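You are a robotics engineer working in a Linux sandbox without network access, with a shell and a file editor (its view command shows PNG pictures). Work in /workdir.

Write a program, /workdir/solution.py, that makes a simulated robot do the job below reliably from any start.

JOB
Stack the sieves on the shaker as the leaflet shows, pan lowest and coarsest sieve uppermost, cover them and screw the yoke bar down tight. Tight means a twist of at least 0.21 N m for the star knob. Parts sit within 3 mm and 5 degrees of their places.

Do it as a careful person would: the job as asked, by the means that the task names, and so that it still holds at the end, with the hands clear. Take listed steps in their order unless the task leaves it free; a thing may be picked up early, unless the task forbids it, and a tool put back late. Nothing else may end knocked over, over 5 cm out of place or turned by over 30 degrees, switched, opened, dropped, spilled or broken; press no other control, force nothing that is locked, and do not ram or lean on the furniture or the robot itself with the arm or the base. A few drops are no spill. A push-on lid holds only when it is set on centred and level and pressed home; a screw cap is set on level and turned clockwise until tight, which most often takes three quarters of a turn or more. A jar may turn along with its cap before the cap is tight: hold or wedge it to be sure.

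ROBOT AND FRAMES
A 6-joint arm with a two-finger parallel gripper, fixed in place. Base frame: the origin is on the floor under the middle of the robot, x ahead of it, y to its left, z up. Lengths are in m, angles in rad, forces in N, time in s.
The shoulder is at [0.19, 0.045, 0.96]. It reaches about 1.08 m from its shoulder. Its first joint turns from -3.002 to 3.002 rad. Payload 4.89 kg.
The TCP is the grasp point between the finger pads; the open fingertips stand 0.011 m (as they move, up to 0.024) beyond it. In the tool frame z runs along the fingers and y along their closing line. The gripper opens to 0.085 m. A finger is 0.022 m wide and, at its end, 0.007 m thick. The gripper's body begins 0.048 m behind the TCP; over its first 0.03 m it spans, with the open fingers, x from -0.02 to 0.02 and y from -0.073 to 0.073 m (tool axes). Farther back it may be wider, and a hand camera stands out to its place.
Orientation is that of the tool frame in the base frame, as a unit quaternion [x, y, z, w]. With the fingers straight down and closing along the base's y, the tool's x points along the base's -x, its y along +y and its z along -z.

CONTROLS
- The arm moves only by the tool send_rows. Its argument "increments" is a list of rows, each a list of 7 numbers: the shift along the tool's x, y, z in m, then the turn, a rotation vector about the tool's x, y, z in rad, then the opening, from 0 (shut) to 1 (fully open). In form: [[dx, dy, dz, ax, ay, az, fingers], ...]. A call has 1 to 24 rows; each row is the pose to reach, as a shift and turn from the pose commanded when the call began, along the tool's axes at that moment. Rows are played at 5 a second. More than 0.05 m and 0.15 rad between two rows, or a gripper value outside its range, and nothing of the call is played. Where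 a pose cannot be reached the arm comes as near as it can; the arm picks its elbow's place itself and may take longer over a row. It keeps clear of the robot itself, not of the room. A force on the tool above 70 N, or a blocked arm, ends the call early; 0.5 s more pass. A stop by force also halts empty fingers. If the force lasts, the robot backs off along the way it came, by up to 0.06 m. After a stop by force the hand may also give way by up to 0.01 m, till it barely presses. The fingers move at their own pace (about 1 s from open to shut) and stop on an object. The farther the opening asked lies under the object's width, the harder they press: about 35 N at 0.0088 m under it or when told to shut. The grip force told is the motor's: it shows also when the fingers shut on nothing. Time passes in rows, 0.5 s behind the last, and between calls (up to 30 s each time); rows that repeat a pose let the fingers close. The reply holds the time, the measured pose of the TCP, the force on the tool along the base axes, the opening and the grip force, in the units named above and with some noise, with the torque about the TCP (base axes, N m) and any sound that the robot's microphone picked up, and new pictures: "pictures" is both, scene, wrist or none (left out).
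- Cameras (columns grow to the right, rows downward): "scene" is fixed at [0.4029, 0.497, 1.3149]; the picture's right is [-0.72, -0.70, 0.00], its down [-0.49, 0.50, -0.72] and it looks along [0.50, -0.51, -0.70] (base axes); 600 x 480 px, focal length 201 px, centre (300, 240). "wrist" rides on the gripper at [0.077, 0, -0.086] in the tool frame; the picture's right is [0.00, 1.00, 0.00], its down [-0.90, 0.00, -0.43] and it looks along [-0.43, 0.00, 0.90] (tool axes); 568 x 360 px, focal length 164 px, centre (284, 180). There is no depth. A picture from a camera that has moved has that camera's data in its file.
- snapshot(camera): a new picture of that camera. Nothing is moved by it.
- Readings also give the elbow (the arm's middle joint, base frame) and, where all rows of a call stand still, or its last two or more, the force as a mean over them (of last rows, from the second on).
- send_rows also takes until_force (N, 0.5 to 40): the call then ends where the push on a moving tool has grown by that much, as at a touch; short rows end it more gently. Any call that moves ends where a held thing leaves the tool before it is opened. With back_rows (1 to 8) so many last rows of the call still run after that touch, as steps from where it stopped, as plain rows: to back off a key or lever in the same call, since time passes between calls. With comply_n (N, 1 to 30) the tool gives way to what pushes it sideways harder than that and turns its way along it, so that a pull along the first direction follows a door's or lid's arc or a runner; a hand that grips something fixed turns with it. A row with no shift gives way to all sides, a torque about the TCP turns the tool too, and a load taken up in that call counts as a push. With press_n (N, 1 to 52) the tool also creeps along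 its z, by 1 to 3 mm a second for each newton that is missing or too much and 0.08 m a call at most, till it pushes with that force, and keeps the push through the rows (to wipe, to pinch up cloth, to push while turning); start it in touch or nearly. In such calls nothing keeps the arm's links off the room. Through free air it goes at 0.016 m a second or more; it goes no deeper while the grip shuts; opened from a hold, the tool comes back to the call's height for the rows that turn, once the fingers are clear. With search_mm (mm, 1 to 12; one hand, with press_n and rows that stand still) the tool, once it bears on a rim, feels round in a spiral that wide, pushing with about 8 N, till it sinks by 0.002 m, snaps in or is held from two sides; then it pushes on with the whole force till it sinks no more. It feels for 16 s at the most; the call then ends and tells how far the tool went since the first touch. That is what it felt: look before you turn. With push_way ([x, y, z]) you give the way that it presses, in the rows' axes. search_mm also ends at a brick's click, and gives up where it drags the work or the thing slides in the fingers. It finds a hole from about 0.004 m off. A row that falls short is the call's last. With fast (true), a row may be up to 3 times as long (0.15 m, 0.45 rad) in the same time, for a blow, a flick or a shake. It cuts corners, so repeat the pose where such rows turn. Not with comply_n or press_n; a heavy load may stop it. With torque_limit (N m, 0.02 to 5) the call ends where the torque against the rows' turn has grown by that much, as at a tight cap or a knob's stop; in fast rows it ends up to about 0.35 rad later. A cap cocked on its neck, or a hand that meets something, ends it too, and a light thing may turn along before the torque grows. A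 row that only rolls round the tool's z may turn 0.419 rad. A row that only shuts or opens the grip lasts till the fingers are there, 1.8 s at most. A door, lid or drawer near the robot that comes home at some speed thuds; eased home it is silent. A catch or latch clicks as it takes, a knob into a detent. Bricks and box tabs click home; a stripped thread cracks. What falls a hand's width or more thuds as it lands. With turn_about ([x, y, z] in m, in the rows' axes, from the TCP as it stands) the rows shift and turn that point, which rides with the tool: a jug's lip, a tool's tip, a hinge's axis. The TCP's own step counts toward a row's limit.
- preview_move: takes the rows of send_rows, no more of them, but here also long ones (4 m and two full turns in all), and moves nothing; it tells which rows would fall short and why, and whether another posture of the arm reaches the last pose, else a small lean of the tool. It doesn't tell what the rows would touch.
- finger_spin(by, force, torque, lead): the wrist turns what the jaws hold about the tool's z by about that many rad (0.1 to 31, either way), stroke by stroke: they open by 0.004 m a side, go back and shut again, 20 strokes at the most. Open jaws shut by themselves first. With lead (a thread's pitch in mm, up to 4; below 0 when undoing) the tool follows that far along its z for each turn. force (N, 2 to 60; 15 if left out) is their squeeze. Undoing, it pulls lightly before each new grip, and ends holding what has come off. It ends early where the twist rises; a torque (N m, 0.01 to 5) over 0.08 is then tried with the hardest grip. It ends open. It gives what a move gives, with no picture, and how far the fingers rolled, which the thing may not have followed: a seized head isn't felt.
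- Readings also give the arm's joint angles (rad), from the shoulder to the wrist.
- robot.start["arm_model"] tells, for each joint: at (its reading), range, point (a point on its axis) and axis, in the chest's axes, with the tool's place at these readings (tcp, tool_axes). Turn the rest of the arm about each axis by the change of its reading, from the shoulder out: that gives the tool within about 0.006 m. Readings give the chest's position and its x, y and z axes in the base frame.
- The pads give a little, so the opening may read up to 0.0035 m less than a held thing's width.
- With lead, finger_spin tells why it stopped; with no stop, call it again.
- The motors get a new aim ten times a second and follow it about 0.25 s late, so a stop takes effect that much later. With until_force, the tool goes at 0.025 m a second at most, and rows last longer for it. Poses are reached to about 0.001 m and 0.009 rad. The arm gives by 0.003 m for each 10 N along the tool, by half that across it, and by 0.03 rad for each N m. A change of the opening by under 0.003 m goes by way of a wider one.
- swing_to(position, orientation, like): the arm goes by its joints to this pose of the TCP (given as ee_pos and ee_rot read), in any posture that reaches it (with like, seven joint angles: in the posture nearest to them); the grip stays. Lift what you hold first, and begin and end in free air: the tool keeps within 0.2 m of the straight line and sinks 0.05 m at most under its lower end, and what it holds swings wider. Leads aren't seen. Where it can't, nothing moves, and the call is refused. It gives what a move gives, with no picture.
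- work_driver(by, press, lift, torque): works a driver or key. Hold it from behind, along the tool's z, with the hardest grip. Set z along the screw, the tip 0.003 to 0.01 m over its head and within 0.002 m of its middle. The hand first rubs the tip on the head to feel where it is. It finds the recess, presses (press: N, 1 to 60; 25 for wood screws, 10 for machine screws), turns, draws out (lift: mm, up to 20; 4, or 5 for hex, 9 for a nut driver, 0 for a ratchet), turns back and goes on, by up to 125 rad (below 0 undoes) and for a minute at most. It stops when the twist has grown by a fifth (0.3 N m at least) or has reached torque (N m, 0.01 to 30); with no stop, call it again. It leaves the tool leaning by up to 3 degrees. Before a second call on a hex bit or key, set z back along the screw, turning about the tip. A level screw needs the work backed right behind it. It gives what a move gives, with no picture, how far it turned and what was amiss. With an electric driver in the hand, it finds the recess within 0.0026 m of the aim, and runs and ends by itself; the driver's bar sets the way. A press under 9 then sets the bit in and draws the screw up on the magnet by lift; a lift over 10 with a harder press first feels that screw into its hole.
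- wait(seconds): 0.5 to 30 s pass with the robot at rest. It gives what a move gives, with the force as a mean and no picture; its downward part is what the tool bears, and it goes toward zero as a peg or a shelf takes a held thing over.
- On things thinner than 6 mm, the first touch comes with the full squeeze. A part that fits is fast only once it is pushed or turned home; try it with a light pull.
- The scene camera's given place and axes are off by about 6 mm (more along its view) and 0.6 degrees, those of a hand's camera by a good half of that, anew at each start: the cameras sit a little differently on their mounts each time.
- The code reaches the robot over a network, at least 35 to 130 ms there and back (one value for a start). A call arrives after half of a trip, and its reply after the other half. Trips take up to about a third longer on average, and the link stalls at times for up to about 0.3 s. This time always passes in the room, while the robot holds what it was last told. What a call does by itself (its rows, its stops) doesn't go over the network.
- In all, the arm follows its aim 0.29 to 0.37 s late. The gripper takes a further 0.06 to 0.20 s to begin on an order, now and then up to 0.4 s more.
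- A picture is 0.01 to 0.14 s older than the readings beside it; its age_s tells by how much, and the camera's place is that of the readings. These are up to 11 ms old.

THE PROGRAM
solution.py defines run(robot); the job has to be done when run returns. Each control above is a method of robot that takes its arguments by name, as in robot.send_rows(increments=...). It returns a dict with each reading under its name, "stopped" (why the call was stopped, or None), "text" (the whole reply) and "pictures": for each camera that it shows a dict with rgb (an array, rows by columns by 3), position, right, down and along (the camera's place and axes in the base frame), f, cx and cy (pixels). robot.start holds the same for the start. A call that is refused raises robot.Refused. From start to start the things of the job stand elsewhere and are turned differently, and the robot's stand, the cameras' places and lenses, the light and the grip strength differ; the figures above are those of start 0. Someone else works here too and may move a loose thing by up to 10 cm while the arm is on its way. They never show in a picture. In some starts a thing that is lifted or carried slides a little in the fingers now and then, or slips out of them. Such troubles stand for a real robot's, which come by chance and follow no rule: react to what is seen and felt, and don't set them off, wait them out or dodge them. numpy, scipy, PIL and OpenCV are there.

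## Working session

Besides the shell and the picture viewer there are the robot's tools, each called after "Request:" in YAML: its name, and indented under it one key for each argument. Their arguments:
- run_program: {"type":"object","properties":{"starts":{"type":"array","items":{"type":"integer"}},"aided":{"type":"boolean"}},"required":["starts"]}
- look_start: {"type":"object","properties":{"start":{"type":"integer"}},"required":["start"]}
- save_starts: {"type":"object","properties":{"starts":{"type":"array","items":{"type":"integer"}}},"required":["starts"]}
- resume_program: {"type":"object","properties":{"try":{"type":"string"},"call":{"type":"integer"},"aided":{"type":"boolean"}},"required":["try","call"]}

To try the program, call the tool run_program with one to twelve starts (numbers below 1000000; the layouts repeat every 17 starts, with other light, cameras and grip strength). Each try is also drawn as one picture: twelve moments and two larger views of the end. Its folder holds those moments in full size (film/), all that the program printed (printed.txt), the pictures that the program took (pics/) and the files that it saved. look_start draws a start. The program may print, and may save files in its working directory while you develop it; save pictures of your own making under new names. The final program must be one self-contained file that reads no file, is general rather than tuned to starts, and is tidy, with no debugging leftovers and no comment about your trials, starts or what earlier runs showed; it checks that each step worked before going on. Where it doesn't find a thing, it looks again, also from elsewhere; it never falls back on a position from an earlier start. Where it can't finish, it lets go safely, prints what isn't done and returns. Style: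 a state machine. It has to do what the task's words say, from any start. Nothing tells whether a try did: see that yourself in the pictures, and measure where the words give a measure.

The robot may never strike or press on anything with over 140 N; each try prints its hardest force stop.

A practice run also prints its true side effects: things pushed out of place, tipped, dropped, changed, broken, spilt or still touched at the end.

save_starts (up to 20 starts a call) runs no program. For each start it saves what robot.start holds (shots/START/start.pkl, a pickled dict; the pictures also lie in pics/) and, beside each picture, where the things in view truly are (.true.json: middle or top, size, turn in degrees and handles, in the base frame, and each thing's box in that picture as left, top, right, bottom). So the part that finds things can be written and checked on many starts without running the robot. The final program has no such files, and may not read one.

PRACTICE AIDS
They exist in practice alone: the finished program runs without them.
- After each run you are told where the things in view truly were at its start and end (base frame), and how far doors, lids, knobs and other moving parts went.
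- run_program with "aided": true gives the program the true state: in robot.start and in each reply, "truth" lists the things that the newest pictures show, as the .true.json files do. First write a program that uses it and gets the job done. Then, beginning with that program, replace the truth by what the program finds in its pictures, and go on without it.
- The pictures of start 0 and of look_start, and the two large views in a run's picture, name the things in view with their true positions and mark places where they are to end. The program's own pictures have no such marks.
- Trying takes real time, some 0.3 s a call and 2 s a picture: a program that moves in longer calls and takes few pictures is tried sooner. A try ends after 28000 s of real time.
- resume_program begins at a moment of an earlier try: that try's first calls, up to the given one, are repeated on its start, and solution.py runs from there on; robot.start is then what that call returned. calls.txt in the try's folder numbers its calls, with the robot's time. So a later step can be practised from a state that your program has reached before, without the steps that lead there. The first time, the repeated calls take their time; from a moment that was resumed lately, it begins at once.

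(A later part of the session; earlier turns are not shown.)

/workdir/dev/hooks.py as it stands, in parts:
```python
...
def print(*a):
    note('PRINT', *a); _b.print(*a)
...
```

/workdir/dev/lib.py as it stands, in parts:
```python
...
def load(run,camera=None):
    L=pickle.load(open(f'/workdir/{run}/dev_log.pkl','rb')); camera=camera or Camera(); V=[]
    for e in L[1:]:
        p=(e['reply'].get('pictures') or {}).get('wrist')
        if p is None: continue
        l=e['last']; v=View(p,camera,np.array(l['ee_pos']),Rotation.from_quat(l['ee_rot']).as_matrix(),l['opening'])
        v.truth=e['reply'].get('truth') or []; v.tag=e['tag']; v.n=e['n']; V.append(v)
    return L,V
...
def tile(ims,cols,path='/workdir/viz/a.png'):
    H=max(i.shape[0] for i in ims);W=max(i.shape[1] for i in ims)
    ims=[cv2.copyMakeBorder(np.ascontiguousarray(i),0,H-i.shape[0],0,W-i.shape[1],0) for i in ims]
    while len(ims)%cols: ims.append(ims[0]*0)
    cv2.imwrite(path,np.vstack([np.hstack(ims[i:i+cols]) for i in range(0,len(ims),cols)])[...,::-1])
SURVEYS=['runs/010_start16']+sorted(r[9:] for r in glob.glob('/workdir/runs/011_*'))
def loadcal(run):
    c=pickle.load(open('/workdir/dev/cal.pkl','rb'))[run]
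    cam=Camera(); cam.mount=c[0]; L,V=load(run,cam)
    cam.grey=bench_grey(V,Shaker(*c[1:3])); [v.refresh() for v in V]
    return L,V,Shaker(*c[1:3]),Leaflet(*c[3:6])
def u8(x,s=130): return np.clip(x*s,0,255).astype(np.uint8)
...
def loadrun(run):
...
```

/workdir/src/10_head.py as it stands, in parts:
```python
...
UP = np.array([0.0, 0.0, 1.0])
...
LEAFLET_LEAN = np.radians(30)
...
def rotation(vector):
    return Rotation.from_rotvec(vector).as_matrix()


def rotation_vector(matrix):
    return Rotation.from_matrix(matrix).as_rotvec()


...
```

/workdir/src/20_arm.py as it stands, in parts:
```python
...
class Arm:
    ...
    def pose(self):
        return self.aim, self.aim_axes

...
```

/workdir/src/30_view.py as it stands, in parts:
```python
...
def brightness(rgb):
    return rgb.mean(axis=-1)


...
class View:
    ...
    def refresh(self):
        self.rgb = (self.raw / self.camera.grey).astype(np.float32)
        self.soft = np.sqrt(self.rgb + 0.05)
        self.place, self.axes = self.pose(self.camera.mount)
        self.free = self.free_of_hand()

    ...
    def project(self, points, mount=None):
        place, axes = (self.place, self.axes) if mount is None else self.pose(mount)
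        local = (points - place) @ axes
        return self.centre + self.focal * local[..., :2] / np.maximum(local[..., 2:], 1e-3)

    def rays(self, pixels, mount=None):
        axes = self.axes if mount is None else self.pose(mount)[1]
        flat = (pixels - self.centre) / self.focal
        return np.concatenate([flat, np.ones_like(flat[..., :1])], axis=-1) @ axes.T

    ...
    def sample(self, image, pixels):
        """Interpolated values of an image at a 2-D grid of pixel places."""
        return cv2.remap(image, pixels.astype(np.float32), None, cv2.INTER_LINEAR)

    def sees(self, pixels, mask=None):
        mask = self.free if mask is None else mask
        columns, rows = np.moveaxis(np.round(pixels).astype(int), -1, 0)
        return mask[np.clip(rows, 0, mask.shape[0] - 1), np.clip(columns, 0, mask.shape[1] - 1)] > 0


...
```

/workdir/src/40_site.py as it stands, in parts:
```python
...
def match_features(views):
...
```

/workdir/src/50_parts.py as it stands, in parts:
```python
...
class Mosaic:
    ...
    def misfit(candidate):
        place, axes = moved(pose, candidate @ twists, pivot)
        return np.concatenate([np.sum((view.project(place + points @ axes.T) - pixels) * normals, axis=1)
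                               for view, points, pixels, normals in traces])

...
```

```bash
cd /workdir && cat > dev/planar.py <<'E'
def sheet_frame(leaflet, d):
    axes = rotation(UP * (leaflet.yaw + d[0])) @ rotation([np.pi / 2 - LEAFLET_LEAN + d[1], 0.0, 0.0])
    return leaflet.foot + axes[:, 2] * d[2], axes
def planar(views, leaflet, iters=3, verbose=False, win=21, cell=0.001):
    camera = views[0].camera; d = np.zeros(3)
    us, vs = np.arange(-0.2, 0.2, cell), np.arange(0.005, 0.30, cell)
    flat = np.stack(np.broadcast_arrays(us[None], vs[:, None], 0.0), -1)
    for it in range(iters):
        o, A = sheet_frame(leaflet, d); P = o + flat @ A.T
        ims, masks, ws = [], [], []
        for v in views:
            px = v.project(P); g = cv2.remap(brightness(v.rgb), px.astype(np.float32), None, cv2.INTER_CUBIC)
            s = v.place - P; dist = np.linalg.norm(s, axis=-1); c = s @ A[:, 2] / dist
            m = v.sees(px) & (c > 0.35)
            g = g - cv2.GaussianBlur(g, (0, 0), 0.006 / cell); g = g / (np.sqrt(cv2.GaussianBlur(g * g, (0, 0), 0.01 / cell)) + 0.03)
            ims.append(g); masks.append(cv2.erode(m.astype(np.uint8), np.ones((win, win), np.uint8)) > 0); ws.append(m * c / dist ** 2)
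        ims, masks, ws = np.array(ims), np.array(masks), np.array(ws)
        mean = (ims * ws).sum(0) / (ws.sum(0) + 1e-6)
        b = lambda g: np.clip(128 + 45 * g, 0, 255).astype(np.uint8)
        F = cv2.goodFeaturesToTrack(b(mean), 400, 0.03, 0.008 / cell, mask=(masks.sum(0) >= 3).astype(np.uint8), blockSize=9)
        obs = []
        for v, im, m in zip(views, ims, masks):
            Q, ok, err = cv2.calcOpticalFlowPyrLK(b(mean), b(im), F, None, winSize=(win, win), maxLevel=1 if it == 0 else 0, criteria=(3, 30, 0.003))
            g = (ok[:, 0] > 0) & m[F[:, 0, 1].astype(int), F[:, 0, 0].astype(int)] & (err[:, 0] < 22)
            q = Q[g, 0]; obs.append((np.flatnonzero(g), v.project(o + np.c_[us[0] + q[:, 0] * cell, vs[0] + q[:, 1] * cell, 0 * q[:, 0]] @ A.T)))
        W = [np.ones(len(i)) for i, _ in obs]
        def res(x):
            o, A = sheet_frame(leaflet, x[6:]); S = np.zeros((len(F), 3)); N = np.zeros(len(F)) + 1e-9
            for v, (i, px), w in zip(views, obs, W):
                p = v.pose(x[:6])[0]; r = v.rays(px, x[:6]); t = ((o - p) @ A[:, 2]) / (r @ A[:, 2]); k = w / t ** 2
                S[i] += (p + r * t[:, None]) * k[:, None]; N[i] += k
            X = S / N[:, None]
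            return [v.project(X[i], x[:6]) - px for v, (i, px) in zip(views, obs)]
        x = np.r_[camera.mount, d]
        for k in range(2):
            sol = least_squares(lambda x: np.concatenate([(r * np.sqrt(w)[:, None]).ravel() for r, w in zip(res(x), W)]), x, x_scale=0.001, loss='soft_l1', f_scale=.2); x = sol.x
            W = [1 / (1 + (np.linalg.norm(r, axis=1) / 0.25) ** 2) ** 2 for r in res(x)]
        camera.mount, d = x[:6], x[6:]
        for v in views: v.refresh()
        R = res(x); r = np.abs(np.concatenate(R))
        if verbose: print(it, len(r), np.median(r).round(3), (x * 1e3).round(2), 'sd', (np.sqrt(np.diag(np.linalg.inv(sol.jac.T @ sol.jac))) * np.median(r) * 1.5e3).round(2)[:6])
    if verbose: print([(len(r), r.mean(0).round(2).tolist()) for r in R if len(r)])
    return b(mean)
E
cat > /tmp/a.py <<'E'
exec(open('/workdir/dev/lib.py').read()); exec(open('/workdir/dev/planar.py').read())
L,V,sh,lf=loadrun('runs/012_start1'); tm=pickle.load(open('dev/truemount.pkl','rb'))['runs/012_start1']; print('true',(tm*1e3).round(2))
S=[v for v in V if v.tag=='survey']; M=match_features(S); e=np.r_[[0.004]*3,[0.007]*3]
print('sift',(least_squares(lambda m:np.concatenate([0.3*m/e]+[x.misfit(m) for x in M]),np.zeros(6),loss='cauchy',f_scale=.3,x_scale=.001).x*1e3).round(2))
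t0=time.time(); im=planar(S,lf,verbose=True); print(time.time()-t0)
planar(S[1:],lf,2,verbose=True)
planar(S+[v for v in V if v.tag in('inspect','approach')],lf,2,verbose=True)
cv2.imwrite('viz/a.png',im)
E
python3 /tmp/a.py
```

```text
true [ 1.08  1.44 -2.54  6.7   4.97 -1.43]
sift [ 1.59  0.98 -1.92  6.54  3.62 -1.03]
0 1624 0.044 [ 1.49  0.74 -1.97  6.27  4.01 -0.94  4.57  0.36 -0.43] sd [0.01 0.02 0.02 0.04 0.02 0.02]
1 1619 0.045 [ 1.5   0.75 -1.96  6.32  4.   -0.95  4.7   0.26 -0.43] sd [0.01 0.02 0.02 0.04 0.02 0.02]
2 1622 0.044 [ 1.5   0.76 -1.96  6.32  4.   -0.95  4.68  0.31 -0.43] sd [0.01 0.02 0.02 0.04 0.02 0.02]
[(204, [-0.11, -0.04]), (137, [0.06, -0.01]), (116, [0.0, 0.01]), (123, [0.05, -0.08]), (116, [0.02, 0.02]), (220, [-0.01, -0.03]), (235, [0.04, -0.0]), (121, [-0.01, -0.01]), (136, [0.05, 0.06]), (142, [-0.01, 0.07]), (72, [-0.15, -0.06])]
1.1189944744110107
0 1435 0.043 [ 1.4   0.78 -1.98  6.35  4.28 -0.96  5.33  0.44 -0.42] sd [0.01 0.02 0.02 0.04 0.02 0.02]
1 1427 0.042 [ 1.42  0.76 -1.96  6.31  4.24 -0.97  5.39  0.44 -0.43] sd [0.01 0.02 0.02 0.04 0.02 0.02]
[(138, [0.01, -0.03]), (117, [-0.03, -0.01]), (126, [0.02, -0.12]), (118, [-0.02, 0.03]), (219, [-0.01, -0.02]), (235, [0.05, -0.01]), (121, [-0.01, -0.02]), (138, [0.05, 0.06]), (143, [-0.02, 0.07]), (72, [-0.16, -0.06])]
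0 2727 0.064 [ 1.42  0.59 -1.88  6.01  4.1  -0.84  5.39  0.51 -0.48] sd [0.01 0.02 0.03 0.03 0.03 0.03]
1 2732 0.064 [ 1.42  0.61 -1.89  6.05  4.09 -0.81  5.4   0.66 -0.5 ] sd [0.01 0.02 0.03 0.03 0.03 0.03]
[(200, [-0.13, -0.03]), (138, [0.03, -0.03]), (113, [-0.01, -0.0]), (114, [0.01, -0.07]), (122, [0.05, 0.04]), (216, [-0.01, -0.02]), (232, [0.04, 0.0]), (119, [-0.01, 0.0]), (143, [0.07, 0.08]), (143, [0.03, 0.1]), (72, [-0.16, -0.09]), (68, [-0.01, -0.02]), (77, [-0.01, -0.05]), (3, [0.11, 0.08]), (6, [0.22, 0.05]), (96, [-0.1, -0.04]), (2, [2.85, 6.69]), (87, [-0.02, -0.05]), (1, [-0.42, 0.4]), (162, [0.26, 0.17]), (158, [0.06, -0.05]), (1, [-0.36, 0.33]), (172, [-0.09, 0.15]), (1, [-0.24, 0.37]), (186, [0.04, -0.12]), (8, [-0.03, 0.47]), (92, [-0.06, -0.02])]
```

```bash
cd /workdir && cat > /tmp/a.py <<'E'
exec(open('/workdir/dev/lib.py').read()); exec(open('/workdir/dev/planar.py').read())
L,V,sh,lf=loadrun('runs/012_start1')
S=[v for v in V if v.tag=='survey']; planar(S,lf)
print('given place in tool frame',np.round([(v.given_place-v.tool_place)@v.tool_axes*1e3 for v in V[::6]],2).T)
print(np.round([rotation_vector(v.tool_axes.T@v.given_axes)*1e3 for v in V[::6]],1).T)
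ims=[]
for v in V:
    v.refresh()
    if v.n in (V[3].n,348,286,309,32,340):
        ys=np.arange(-.06,.06,.0002); zs=np.arange(.04,-.05,-.0002)
        P=v.tool_place+np.stack(np.broadcast_arrays(.011,ys[None],zs[:,None]),-1)@v.tool_axes.T
        a=v.sample(v.soft,v.project(P)); g=a.mean(2)
        best=min((np.mean(np.minimum(abs(g[120:,30:-30]-np.roll(g[120:,::-1],k,1)[:,30:-30]),.2)),k) for k in range(-20,21))
        print(v.n,v.opening,'symmetry axis y=',(best[1]-1)*.1)
        a=u8(a,220); a[::4,300]=(255,0,0); ims.append(a)
tile(ims,3)
for name,df,dc in (('f',.5,(0,0)),('f',-.5,(0,0)),('cx',0,(.5,0)),('cx',0,(-.5,0)),('cy',0,(0,.5)),('cy',0,(0,-.5))):
    for v in S: v.focal+=df; v.centre=v.centre+dc
    print(name,df,dc,end=' '); import io,contextlib; b=io.StringIO()
    with contextlib.redirect_stdout(b): planar(S,lf,2,True)
    print(b.getvalue().split('\n')[1][:80])
    for v in S: v.focal-=df; v.centre=v.centre-dc
E
python3 /tmp/a.py
```

```text
given place in tool frame [[ 77.2   77.2   77.04  76.7   76.79  76.7   76.79  77.65  76.92  76.9   77.06  76.83  77.34  77.28]
 [ -0.1    0.5   -0.27  -0.44  -0.51  -0.61  -0.43  -0.31  -0.51  -0.35  -0.18  -0.4    0.38  -0.28]
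 [-85.2  -85.21 -85.1  -85.2  -85.07 -85.26 -85.08 -85.17 -84.94 -85.2  -85.21 -85.19 -84.86 -85.01]]
[[-350.3 -349.6 -348.  -348.4 -348.7 -347.9 -348.3 -350.5 -349.6 -350.8 -349.5 -347.6 -351.4 -351.2]
 [-348.1 -350.3 -348.6 -347.5 -347.1 -347.6 -347.7 -349.6 -347.9 -348.3 -347.9 -347.6 -348.  -347.9]
 [1542.3 1541.9 1543.  1543.2 1544.4 1542.8 1543.3 1543.9 1543.1 1542.5 1541.7 1544.8 1542.5 1542.9]]
8 0.0851 symmetry axis y= 0.5
32 0.0046 symmetry axis y= 0.1
286 0.032 symmetry axis y= 0.4
309 0.024 symmetry axis y= 0.7000000000000001
340 0.0524 symmetry axis y= 0.5
348 0.0316 symmetry axis y= 1.0
f 0.5 (0, 0) 1 1625 0.045 [ 1.37  0.74 -2.8   6.15  4.43 -1.11  6.36  0.44 -0.66] sd [0.01 0.
f -0.5 (0, 0) 1 1611 0.056 [ 1.6   0.77 -1.1   6.51  3.67 -0.87  3.31  0.01 -0.2 ] sd [0.01 0.
cx 0 (0.5, 0) 1 1659 0.054 [ 2.27  0.66 -1.9   6.17  4.34 -1.28  5.68  0.11 -0.4 ] sd [0.01 0.
cx 0 (-0.5, 0) 1 1619 0.059 [ 0.67  0.81 -1.97  6.4   3.78 -0.78  4.12  0.25 -0.47] sd [0.02 0.
cy 0 (0, 0.5) 1 1634 0.055 [ 1.55  1.06 -1.86  4.72  3.82 -0.76  3.24  1.53 -0.43] sd [0.01 0.
cy 0 (0, -0.5) 1 1649 0.058 [ 1.44  0.46 -2.09  7.92  4.19 -1.14  6.09 -1.21 -0.39] sd [0.01 0.
```

View /workdir/viz/a.png

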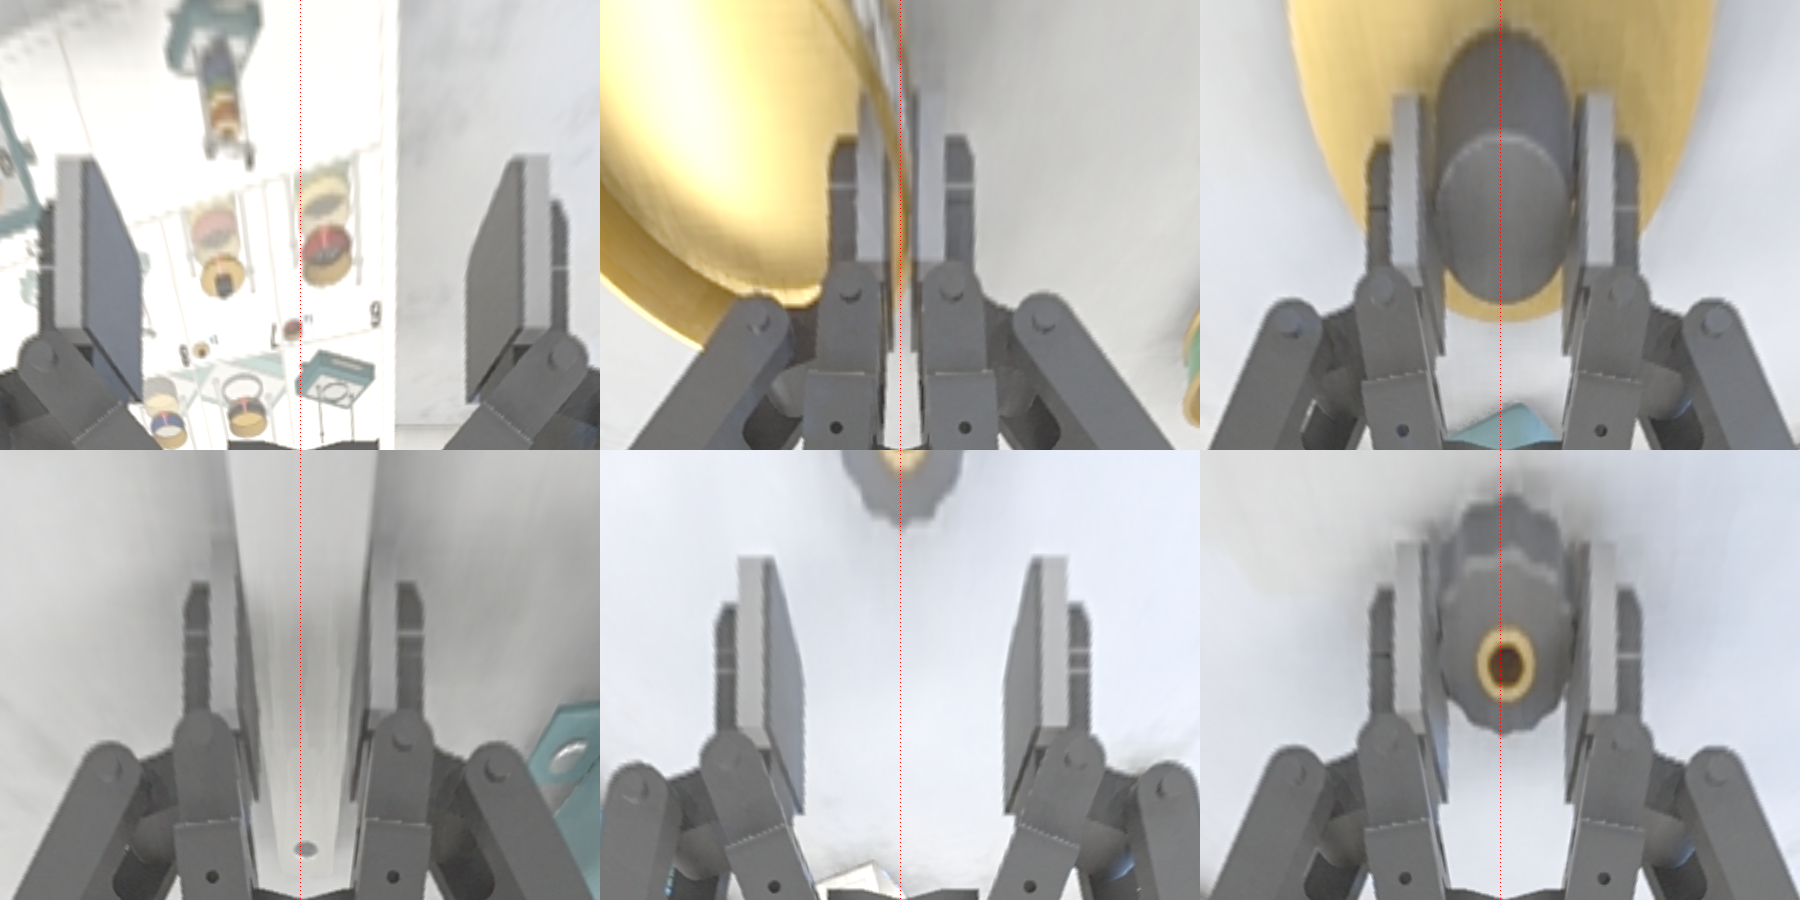

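```bash
cd /workdir && cat > /tmp/a.py <<'E'
exec(open('/workdir/dev/lib.py').read())
L,V,sh,lf=loadrun('runs/012_start1')
prev={e['n']:L[i-1] for i,e in enumerate(L)}
G={}
for v in V:
    p=prev[v.n]; G.setdefault((v.tag,p['call'],bool(p['reply'].get('stopped'))),[]).append((v.given_place-v.tool_place)@v.tool_axes*1e3)
for k,g in G.items(): print(k,len(g),np.mean(g,0).round(2),np.std(g,0).round(2))
s=L[0]['reply']; print((s['pictures']['wrist']['position']-s['ee_pos'])@Rotation.from_quat(s['ee_rot']).as_matrix()*1e3)
for e in L:
    if 35<=e['n']<=57 and 'ee_pos' in e['reply']: print(e['n'],e['call'],e['rows'],e['reply']['clock'],e['reply']['ee_pos'],e['reply']['ee_rot'],e['reply']['joint angles'])
E
python3 /tmp/a.py; sed -n 36,46p runs/012_start1/calls.txt | cut -c1-250
cat > /tmp/b.py <<'E'
exec(open('/workdir/dev/lib.py').read())
src=open('/workdir/dev/planar.py').read()
src=src.replace("d = np.zeros(3)","d = np.zeros(6); f0=views[0].focal; c0=views[0].centre.copy()").replace("            o, A = sheet_frame(leaflet, x[6:]);","            for v in views: v.focal=f0+x[9]*1e3; v.centre=c0+x[10:]*1e3\n            o, A = sheet_frame(leaflet, x[6:]);").replace("return b(mean)","return x,np.median(r),len(r)")
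exec(src); X=[]
for run in SURVEYS:
    L,V,sh,lf=loadcal(run); m=V[0].camera.mount.copy(); f=V[0].focal
    x,r,n=planar(V,lf,2); X.append(x[9:]*1e3); print(run[9:],f,n,r.round(3),((x[:6]-m)*1e3).round(2),(x[6:]*1e3).round(2))
print(np.mean(X,0),np.median(X,0),np.std(X,0))
E
python3 /tmp/b.py
```

```text
('survey', 'send_rows', False) 11 [ 77.04  -0.02 -85.21] [0.42 0.29 0.09]
('approach', 'wait', False) 11 [ 77.25  -0.09 -85.12] [0.24 0.25 0.13]
('grasp', 'send_rows', False) 10 [ 77.32  -0.04 -85.13] [0.19 0.26 0.14]
('seat', 'send_rows', False) 20 [ 76.82  -0.42 -85.12] [0.18 0.24 0.12]
('seat', 'send_rows', True) 20 [ 76.93  -0.34 -85.27] [0.2  0.31 0.14]
('inspect', 'send_rows', False) 9 [ 77.02  -0.41 -85.22] [0.22 0.37 0.15]
[ 77.4  -0.1 -84.9]
35 send_rows 16 85.0 [0.6654, 0.2324, 0.8541] [0.462, 0.887, -0.002, 0.0] [0.159, 0.536, 0.0, 1.66, 2.194, 1.574, 1.122]
37 send_rows 2 86.6 [0.6671, 0.2327, 0.8463] [0.463, 0.887, 0.003, 0.002] [0.157, 0.546, 0.0, 1.669, 2.222, 1.567, 1.119]
38 send_rows 2 87.7 [0.6661, 0.2315, 0.8429] [0.463, 0.887, 0.0, 0.001] [0.157, 0.552, 0.0, 1.669, 2.222, 1.573, 1.119]
39 send_rows 2 88.8 [0.667, 0.2325, 0.8439] [0.463, 0.887, 0.0, 0.001] [0.159, 0.552, 0.0, 1.665, 2.218, 1.573, 1.121]
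40 send_rows 2 89.8 [0.6672, 0.231, 0.8436] [0.463, 0.887, 0.0, 0.001] [0.157, 0.552, 0.0, 1.667, 2.22, 1.573, 1.119]
41 send_rows 2 90.9 [0.6671, 0.2327, 0.8445] [0.463, 0.887, 0.0, 0.001] [0.159, 0.552, 0.0, 1.665, 2.218, 1.573, 1.121]
42 send_rows 2 92.0 [0.6671, 0.2326, 0.843] [0.463, 0.887, 0.0, 0.001] [0.159, 0.553, 0.0, 1.665, 2.22, 1.573, 1.121]
43 send_rows 2 93.1 [0.6667, 0.2318, 0.8437] [0.463, 0.887, 0.0, 0.001] [0.157, 0.552, 0.0, 1.667, 2.22, 1.573, 1.121]
44 send_rows 17 95.6 [0.6669, 0.2323, 0.836] [0.463, 0.886, 0.0, 0.001] [0.159, 0.564, 0.0, 1.67, 2.234, 1.573, 1.122]
46 send_rows 2 97.1 [0.6665, 0.2316, 0.8479] [0.463, 0.887, 0.0, 0.001] [0.157, 0.545, 0.0, 1.665, 2.211, 1.573, 1.119]
48 send_rows 2 98.6 [0.6659, 0.2307, 0.8456] [0.463, 0.887, 0.0, 0.001] [0.157, 0.546, 0.0, 1.67, 2.217, 1.573, 1.119]
49 send_rows 2 99.7 [0.6659, 0.2308, 0.842] [0.459, 0.888, -0.002, 0.001] [0.157, 0.553, 0.0, 1.669, 2.22, 1.576, 1.114]
50 send_rows 2 100.8 [0.6679, 0.2312, 0.8416] [0.463, 0.886, -0.002, 0.002] [0.157, 0.557, 0.0, 1.665, 2.22, 1.576, 1.121]
51 send_rows 2 101.8 [0.6668, 0.2311, 0.8422] [0.46, 0.888, 0.003, -0.001] [0.154, 0.552, 0.0, 1.672, 2.225, 1.564, 1.11]
52 send_rows 2 102.9 [0.6668, 0.2308, 0.8407] [0.464, 0.886, 0.0, -0.001] [0.155, 0.557, 0.0, 1.667, 2.22, 1.571, 1.121]
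53 send_rows 2 104.0 [0.6667, 0.231, 0.8421] [0.46, 0.888, -0.001, 0.003] [0.159, 0.552, 0.0, 1.672, 2.229, 1.576, 1.115]
54 send_rows 2 105.1 [0.6665, 0.2303, 0.8417] [0.464, 0.886, 0.0, -0.001] [0.154, 0.553, 0.0, 1.67, 2.224, 1.569, 1.121]
55 send_rows 17 106.9 [0.6666, 0.2311, 0.838] [0.465, 0.885, 0.001, -0.002] [0.155, 0.559, 0.0, 1.672, 2.229, 1.569, 1.122]
57 send_rows 2 108.5 [0.6664, 0.2299, 0.8478] [0.464, 0.886, 0.0, -0.001] [0.154, 0.543, 0.0, 1.667, 2.21, 1.569, 1.119]
36 85.1 s snapshot
37 86.6 s send_rows
38 87.7 s send_rows
39 88.8 s send_rows
40 89.8 s send_rows
41 90.9 s send_rows
42 92.0 s send_rows
43 93.1 s send_rows
44 95.6 s send_rows
45 95.7 s snapshot
46 97.1 s send_rows
start16 163.8 840 0.046 [ 0.2  -0.5  -0.28 -2.55  0.55  0.46] [10.17 -0.07 -0.47  0.14  0.17  0.3 ]
start0 163.8 1324 0.051 [ 0.12  0.48 -0.71  0.11 -0.36 -0.1 ] [-4.34  0.91 -0.29  0.04 -0.04  0.15]
start10 163.8 901 0.063 [-0.32 -0.09  0.1   1.44 -0.31  0.89] [ 7.62 -0.66  0.42 -0.32 -0.17 -0.32]
start11 163.8 740 0.031 [ 0.04  0.47 -0.75  0.57 -0.23  0.43] [ 8.43  1.17 -0.97  0.01  0.03  0.07]
start13 163.8 752 0.043 [ 0.46  0.32 -1.23 -1.43  0.12  0.36] [7.85 0.7  0.26 0.21 0.23 0.38]
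start14 163.8 836 0.051 [-0.49  1.08 -1.04  1.1  -0.48  0.02] [ 3.06 -1.96  0.59  0.05 -0.29  0.18]
start15 163.8 785 0.043 [ 0.64 -0.03  0.89  1.93 -0.9   0.07] [-3.14 -1.05 -0.78 -0.36  0.19 -0.22]
start18 163.8 1626 0.034 [-0.09  0.08 -0.19  0.3  -0.33  0.46] [ 3.22  1.53 -0.69  0.05 -0.08  0.07]
start2 163.8 801 0.049 [ 0.81  0.4  -0.26  2.78 -0.6   0.17] [ 1.5  -3.06  0.14 -0.4   0.26 -0.45]
start4 163.8 1119 0.056 [ 0.09  0.19 -0.02  1.37 -0.25  0.02] [ 1.9  -0.33 -0.15 -0.21 -0.05 -0.14]
start5 163.8 919 0.059 [ 0.63  0.12 -1.09 -0.57 -0.51  0.23] [3.21 1.19 0.09 0.02 0.16 0.12]
start7 163.8 848 0.044 [ 0.37  0.33 -0.15  1.9   0.46 -0.15] [ 1.65  0.41 -0.28 -0.04  0.19 -0.18]
start9 163.8 1202 0.038 [ 0.29 -0.34 -0.28 -0.33  0.   -0.01] [ 5.    1.06 -0.46  0.14  0.13 -0.02]
[-0.0507  0.0561 -0.0044] [0.0225 0.1253 0.0668] [0.1954 0.1626 0.2348]
```

```bash
cd /workdir && wc -l src/*.py dev/*.py && cat src/10_head.py src/20_arm.py
```

```text
    81 src/10_head.py
   170 src/20_arm.py
   180 src/30_view.py
   193 src/40_site.py
   280 src/50_parts.py
   154 src/60_plan.py
   371 src/70_job.py
    42 dev/ba.py
    58 dev/base.py
    32 dev/geo.py
    69 dev/hooks.py
    59 dev/lib.py
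    37 dev/m1.py
    20 dev/montage.py
    43 dev/planar.py
    39 dev/survey0.py
    42 dev/survey1.py
    14 dev/t_cal.py
    16 dev/t_find.py
    52 dev/t_geom.py
    14 dev/t_plan.py
    10 dev/tile.py
  1976 total
"""Stack the sieves on the shaker, cover them and screw the yoke bar down."""
import itertools
from dataclasses import dataclass, field
from enum import Enum, auto

import cv2
import numpy as np
from scipy.ndimage import gaussian_filter1d
from scipy.optimize import least_squares, linear_sum_assignment
from scipy.spatial.transform import Rotation

UP = np.array([0.0, 0.0, 1.0])

# The workplace, in metres.
BENCH_Z = 0.74
HOUSING = (0.200, 0.150)
HOUSING_Z = BENCH_Z + 0.045
PLATE = (0.160, 0.100)
PLATE_Z = BENCH_Z + 0.054
RING_RADIUS = 0.0396
RING_Z = PLATE_Z + 0.003
ROD_OFFSET = 0.062
ROD_TOP = BENCH_Z + 0.238
LEAFLET_WIDTH, LEAFLET_DEPTH, LEAFLET_HEIGHT = 0.42, 0.195, 0.265
LEAFLET_LEAN = np.radians(30)
TRAVEL_Z = BENCH_Z + 0.31

# The hand.
FULL_OPENING = 0.085
HOVER = 0.055
CARRY_HEIGHT = 0.05
MOST_PIVOT, MOST_SLIDE = np.radians(8), 0.008
NUDGES = [(0.0, 0.0), (0.0, 0.0)] + [(0.0011 * np.cos(a), 0.0011 * np.sin(a)) for a in np.radians([0, 180, 60, 240, 120, 300])]
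CAMERA_PLACE = np.array([0.077, 0.0, -0.086])


def unit(angle):
    return np.array([np.cos(angle), np.sin(angle), 0.0])


def wrap(angle):
    return (angle + np.pi) % (2 * np.pi) - np.pi


def rotation(vector):
    return Rotation.from_rotvec(vector).as_matrix()


def rotation_vector(matrix):
    return Rotation.from_matrix(matrix).as_rotvec()


def at_height(point, z):
    return np.array([point[0], point[1], z])


def beyond(*gaps):
    """Signed distance from a solid, given the distances beyond its mutually square faces."""
    return np.linalg.norm(np.maximum(gaps, 0), axis=0) + np.minimum(np.max(gaps, axis=0), 0)


def hand_down(yaw, lean=(0.0, 0.0, 0.0)):
    """Tool axes with the fingers down, the camera side towards yaw, leant by a rotation vector."""
    c, s = np.cos(yaw), np.sin(yaw)
    return rotation(lean) @ np.array([[c, s, 0.0], [s, -c, 0.0], [0.0, 0.0, -1.0]])


def lean_of(axis):
    """The rotation vector that takes the vertical to the given upward axis."""
    normal = np.cross(UP, axis)
    size = np.linalg.norm(normal)
    return normal * (np.arctan2(size, axis[2]) / size if size > 1e-9 else 1.0)


def yaw_and_lean(axes):
    """The inverse of hand_down."""
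    lean = lean_of(-axes[:, 2])
    side = rotation(-lean) @ axes[:, 0]
    return np.arctan2(side[1], side[0]), lean


class Kinematics:
    """Where the links lie for a tool pose, with the elbow up and the wrist pointing outwards."""

    def __init__(self, start):
        model = start["arm_model"]
        chest = np.array(start["chest axes"])
        points = np.array(model["point"]) @ chest + start["chest position"]
        axes = np.array(model["axis"]) @ chest
        tcp = np.array(model["tcp"]) @ chest + start["chest position"]
        side = axes[1]

        def span(a, b):
            return np.linalg.norm(np.cross(b - a, side))

        wrist = points[5] + axes[5] * ((tcp - points[5]) @ axes[5])
        self.base = at_height(points[0], points[1][2])
        self.upper_arm = span(points[1], points[3])
        self.forearm = span(points[3], points[4])
        self.wrist_link = span(points[4], wrist)
        self.wrist_offset = (wrist - self.base) @ side
        self.forearm_offset = (points[4] - self.base) @ side
        self.tool_length = np.linalg.norm(tcp - wrist)
        self.roll_limit = model["range"][6][1]

    def heading(self, wrist):
        offset = wrist - self.base
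        radius = np.maximum(np.hypot(offset[..., 0], offset[..., 1]), self.wrist_offset + 1e-6)
        return np.arctan2(offset[..., 1], offset[..., 0]) - np.arcsin(self.wrist_offset / radius)

    def middle_yaw(self, place, axes):
        """The yaw at which the last joint is in the middle of its range."""
        return self.heading(place - self.tool_length * axes[:, 2]) + np.pi

    def solve(self, places, axes):
        """Link points from the wrist to the elbow, reach to spare and roll of the last joint."""
        along = axes[:, :, 2]
        wrist = places - self.tool_length * along
        heading = self.heading(wrist)
        ahead = np.stack([np.cos(heading), np.sin(heading), 0 * heading], axis=1)
        side = np.cross(UP, ahead)
        outward = np.cross(along, side)
        outward /= np.linalg.norm(outward, axis=1, keepdims=True)
        knuckle = wrist - self.wrist_link * outward
        end = knuckle - (self.wrist_offset - self.forearm_offset) * side
        radial, rise = np.sum((end - self.base) * ahead, axis=1), end[:, 2] - self.base[2]
        reach = np.hypot(radial, rise)
        cosine = (self.upper_arm ** 2 + reach ** 2 - self.forearm ** 2) / (2 * self.upper_arm * reach)
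        pitch = np.arctan2(rise, radial) + np.arccos(np.clip(cosine, -1, 1))
        elbow = self.base + self.forearm_offset * side + self.upper_arm * (
            ahead * np.cos(pitch)[:, None] + UP * np.sin(pitch)[:, None])
        roll = np.arctan2(np.sum(outward * axes[:, :, 1], axis=1), -np.sum(outward * axes[:, :, 0], axis=1))
        spare = np.minimum(self.upper_arm + self.forearm - reach, radial - 0.08)
        return (wrist, knuckle, end, elbow), spare, roll

    def reachable(self, places, axes, reach_margin=0.008, roll_margin=0.12):
        _, spare, roll = self.solve(places, axes)
        return (spare > reach_margin) & (np.abs(roll) < self.roll_limit - roll_margin)

    def within_reach(self, place, axes):
        """The place, drawn towards the robot as far as is needed to reach it."""
        inward = at_height(self.base - place, 0.0)
        for share in np.arange(0.0, 0.6, 0.01):
            if self.solve((place + share * inward)[None], axes[None])[1][0] > 0.02:
                break
        return place + share * inward

    def between(self, start, goal, step=0.04, turn=0.13):
        """Poses along the straight way from start to goal; the wrist keeps inside its range."""
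        ends = []
        for place, axes in (start, goal):
            yaw, lean = yaw_and_lean(axes)
            middle = self.middle_yaw(place, axes)
            ends.append((middle + wrap(yaw - middle), lean))
        (yaw0, lean0), (yaw1, lean1) = ends
        shift = goal[0] - start[0]
        rows = max(np.linalg.norm(shift) / step, np.hypot(yaw1 - yaw0, np.linalg.norm(lean1 - lean0)) / turn)
        speeds = np.ones(max(1, int(np.ceil(rows))))
        if rows > 1.5:
            speeds = np.r_[0.4, speeds, 0.5, 0.2]
        share = np.cumsum(speeds) / speeds.sum()
        leans = rotation(lean0 + np.outer(share, lean1 - lean0))
        yaws = rotation(np.outer(yaw0 + share * (yaw1 - yaw0), UP))
        return start[0] + np.outer(share, shift), leans @ yaws @ hand_down(0.0)


class Arm:
    """Sends rows, and keeps track of the commanded and the measured pose."""

    MAX_ROWS = 22

    def __init__(self, robot):
        self.robot = robot
        self.kinematics = Kinematics(robot.start)
        self.fingers = min(1.0, robot.start["opening"] / FULL_OPENING)
        self.absorb(robot.start)
        self.aim_at_measured()

    def absorb(self, reading):
        self.reading = reading
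        self.place = np.array(reading["ee_pos"])
        self.axes = Rotation.from_quat(reading["ee_rot"]).as_matrix()
        self.opening = reading["opening"]
        self.stopped = reading["stopped"]

    def aim_at_measured(self):
        self.aim, self.aim_axes = self.place.copy(), self.axes.copy()

    @property
    def pose(self):
        return self.aim, self.aim_axes

    def follow(self, places, axes, rest=0, **options):
        """Play the poses; False if the arm was stopped or fell short."""
        for first in range(0, len(places), self.MAX_ROWS):
            chunk = slice(first, first + self.MAX_ROWS)
            shifts = (places[chunk] - self.aim) @ self.aim_axes
            turns = rotation_vector(self.aim_axes.T @ axes[chunk])
            rows = [[*map(float, shift), *map(float, turn), self.fingers] for shift, turn in zip(shifts, turns)]
            if first + self.MAX_ROWS >= len(places):
                rows += [rows[-1]] * min(rest, 24 - len(rows))
            self.absorb(self.robot.send_rows(increments=rows, **options))
            self.aim, self.aim_axes = places[chunk][-1].copy(), axes[chunk][-1].copy()
            astray = (np.linalg.norm(self.place - self.aim) > 0.02 or "out of reach" in self.reading["text"]
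                      or np.linalg.norm(rotation_vector(self.axes @ self.aim_axes.T)) > 0.08)
            if self.stopped or astray:
                self.aim_at_measured()
                return False
        return True

    def move(self, place, axes=None, step=0.04, rest=1, **options):
        goal = (np.asarray(place, float), self.aim_axes if axes is None else axes)
        return self.follow(*self.kinematics.between(self.pose, goal, step), rest=rest, **options)

    def shift(self, offset, **options):
        return self.move(self.aim + offset, **options)

    def settle(self, place, axes, point=np.zeros(3), tolerance=0.0003, tries=5):
        """Correct the aim until a point that rides with the tool is measured where the pose puts it."""
        for _ in range(tries):
            miss = place + axes @ point - self.place - self.axes @ point
            twist = rotation_vector(axes @ self.axes.T)
            if np.linalg.norm(miss * [1.0, 1.0, 0.4]) < tolerance and np.linalg.norm(twist) < 20 * tolerance:
                break
            twist *= np.linalg.norm(twist) > 10 * tolerance
            if not self.move(self.aim + miss - np.cross(twist, self.axes @ point), rotation(twist) @ self.aim_axes):
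                return False
        return True

    def feel(self, offset, force=4.0, step=0.002):
        """Shift at an even, slow pace until the push on the tool has grown by force; True at a touch."""
        rows = int(np.ceil(np.linalg.norm(offset) / step))
        places = self.aim + np.outer(np.arange(1, rows + 1) / rows, offset)
        return not self.follow(places, np.tile(self.aim_axes, (rows, 1, 1)), rest=1, until_force=force)

    def set_opening(self, width):
        self.fingers = float(np.clip(width / FULL_OPENING, 0.0, 1.0))
        return self.shift(np.zeros(3), rest=2)

    def rest(self, seconds=0.5):
        self.absorb(self.robot.wait(seconds=seconds))

    def spin(self, **options):
        self.absorb(self.robot.finger_spin(**options))
        self.fingers = min(1.0, self.opening / FULL_OPENING)
        self.aim_at_measured()

    def picture(self):
        return self.robot.snapshot(camera="wrist")["pictures"]["wrist"]
```

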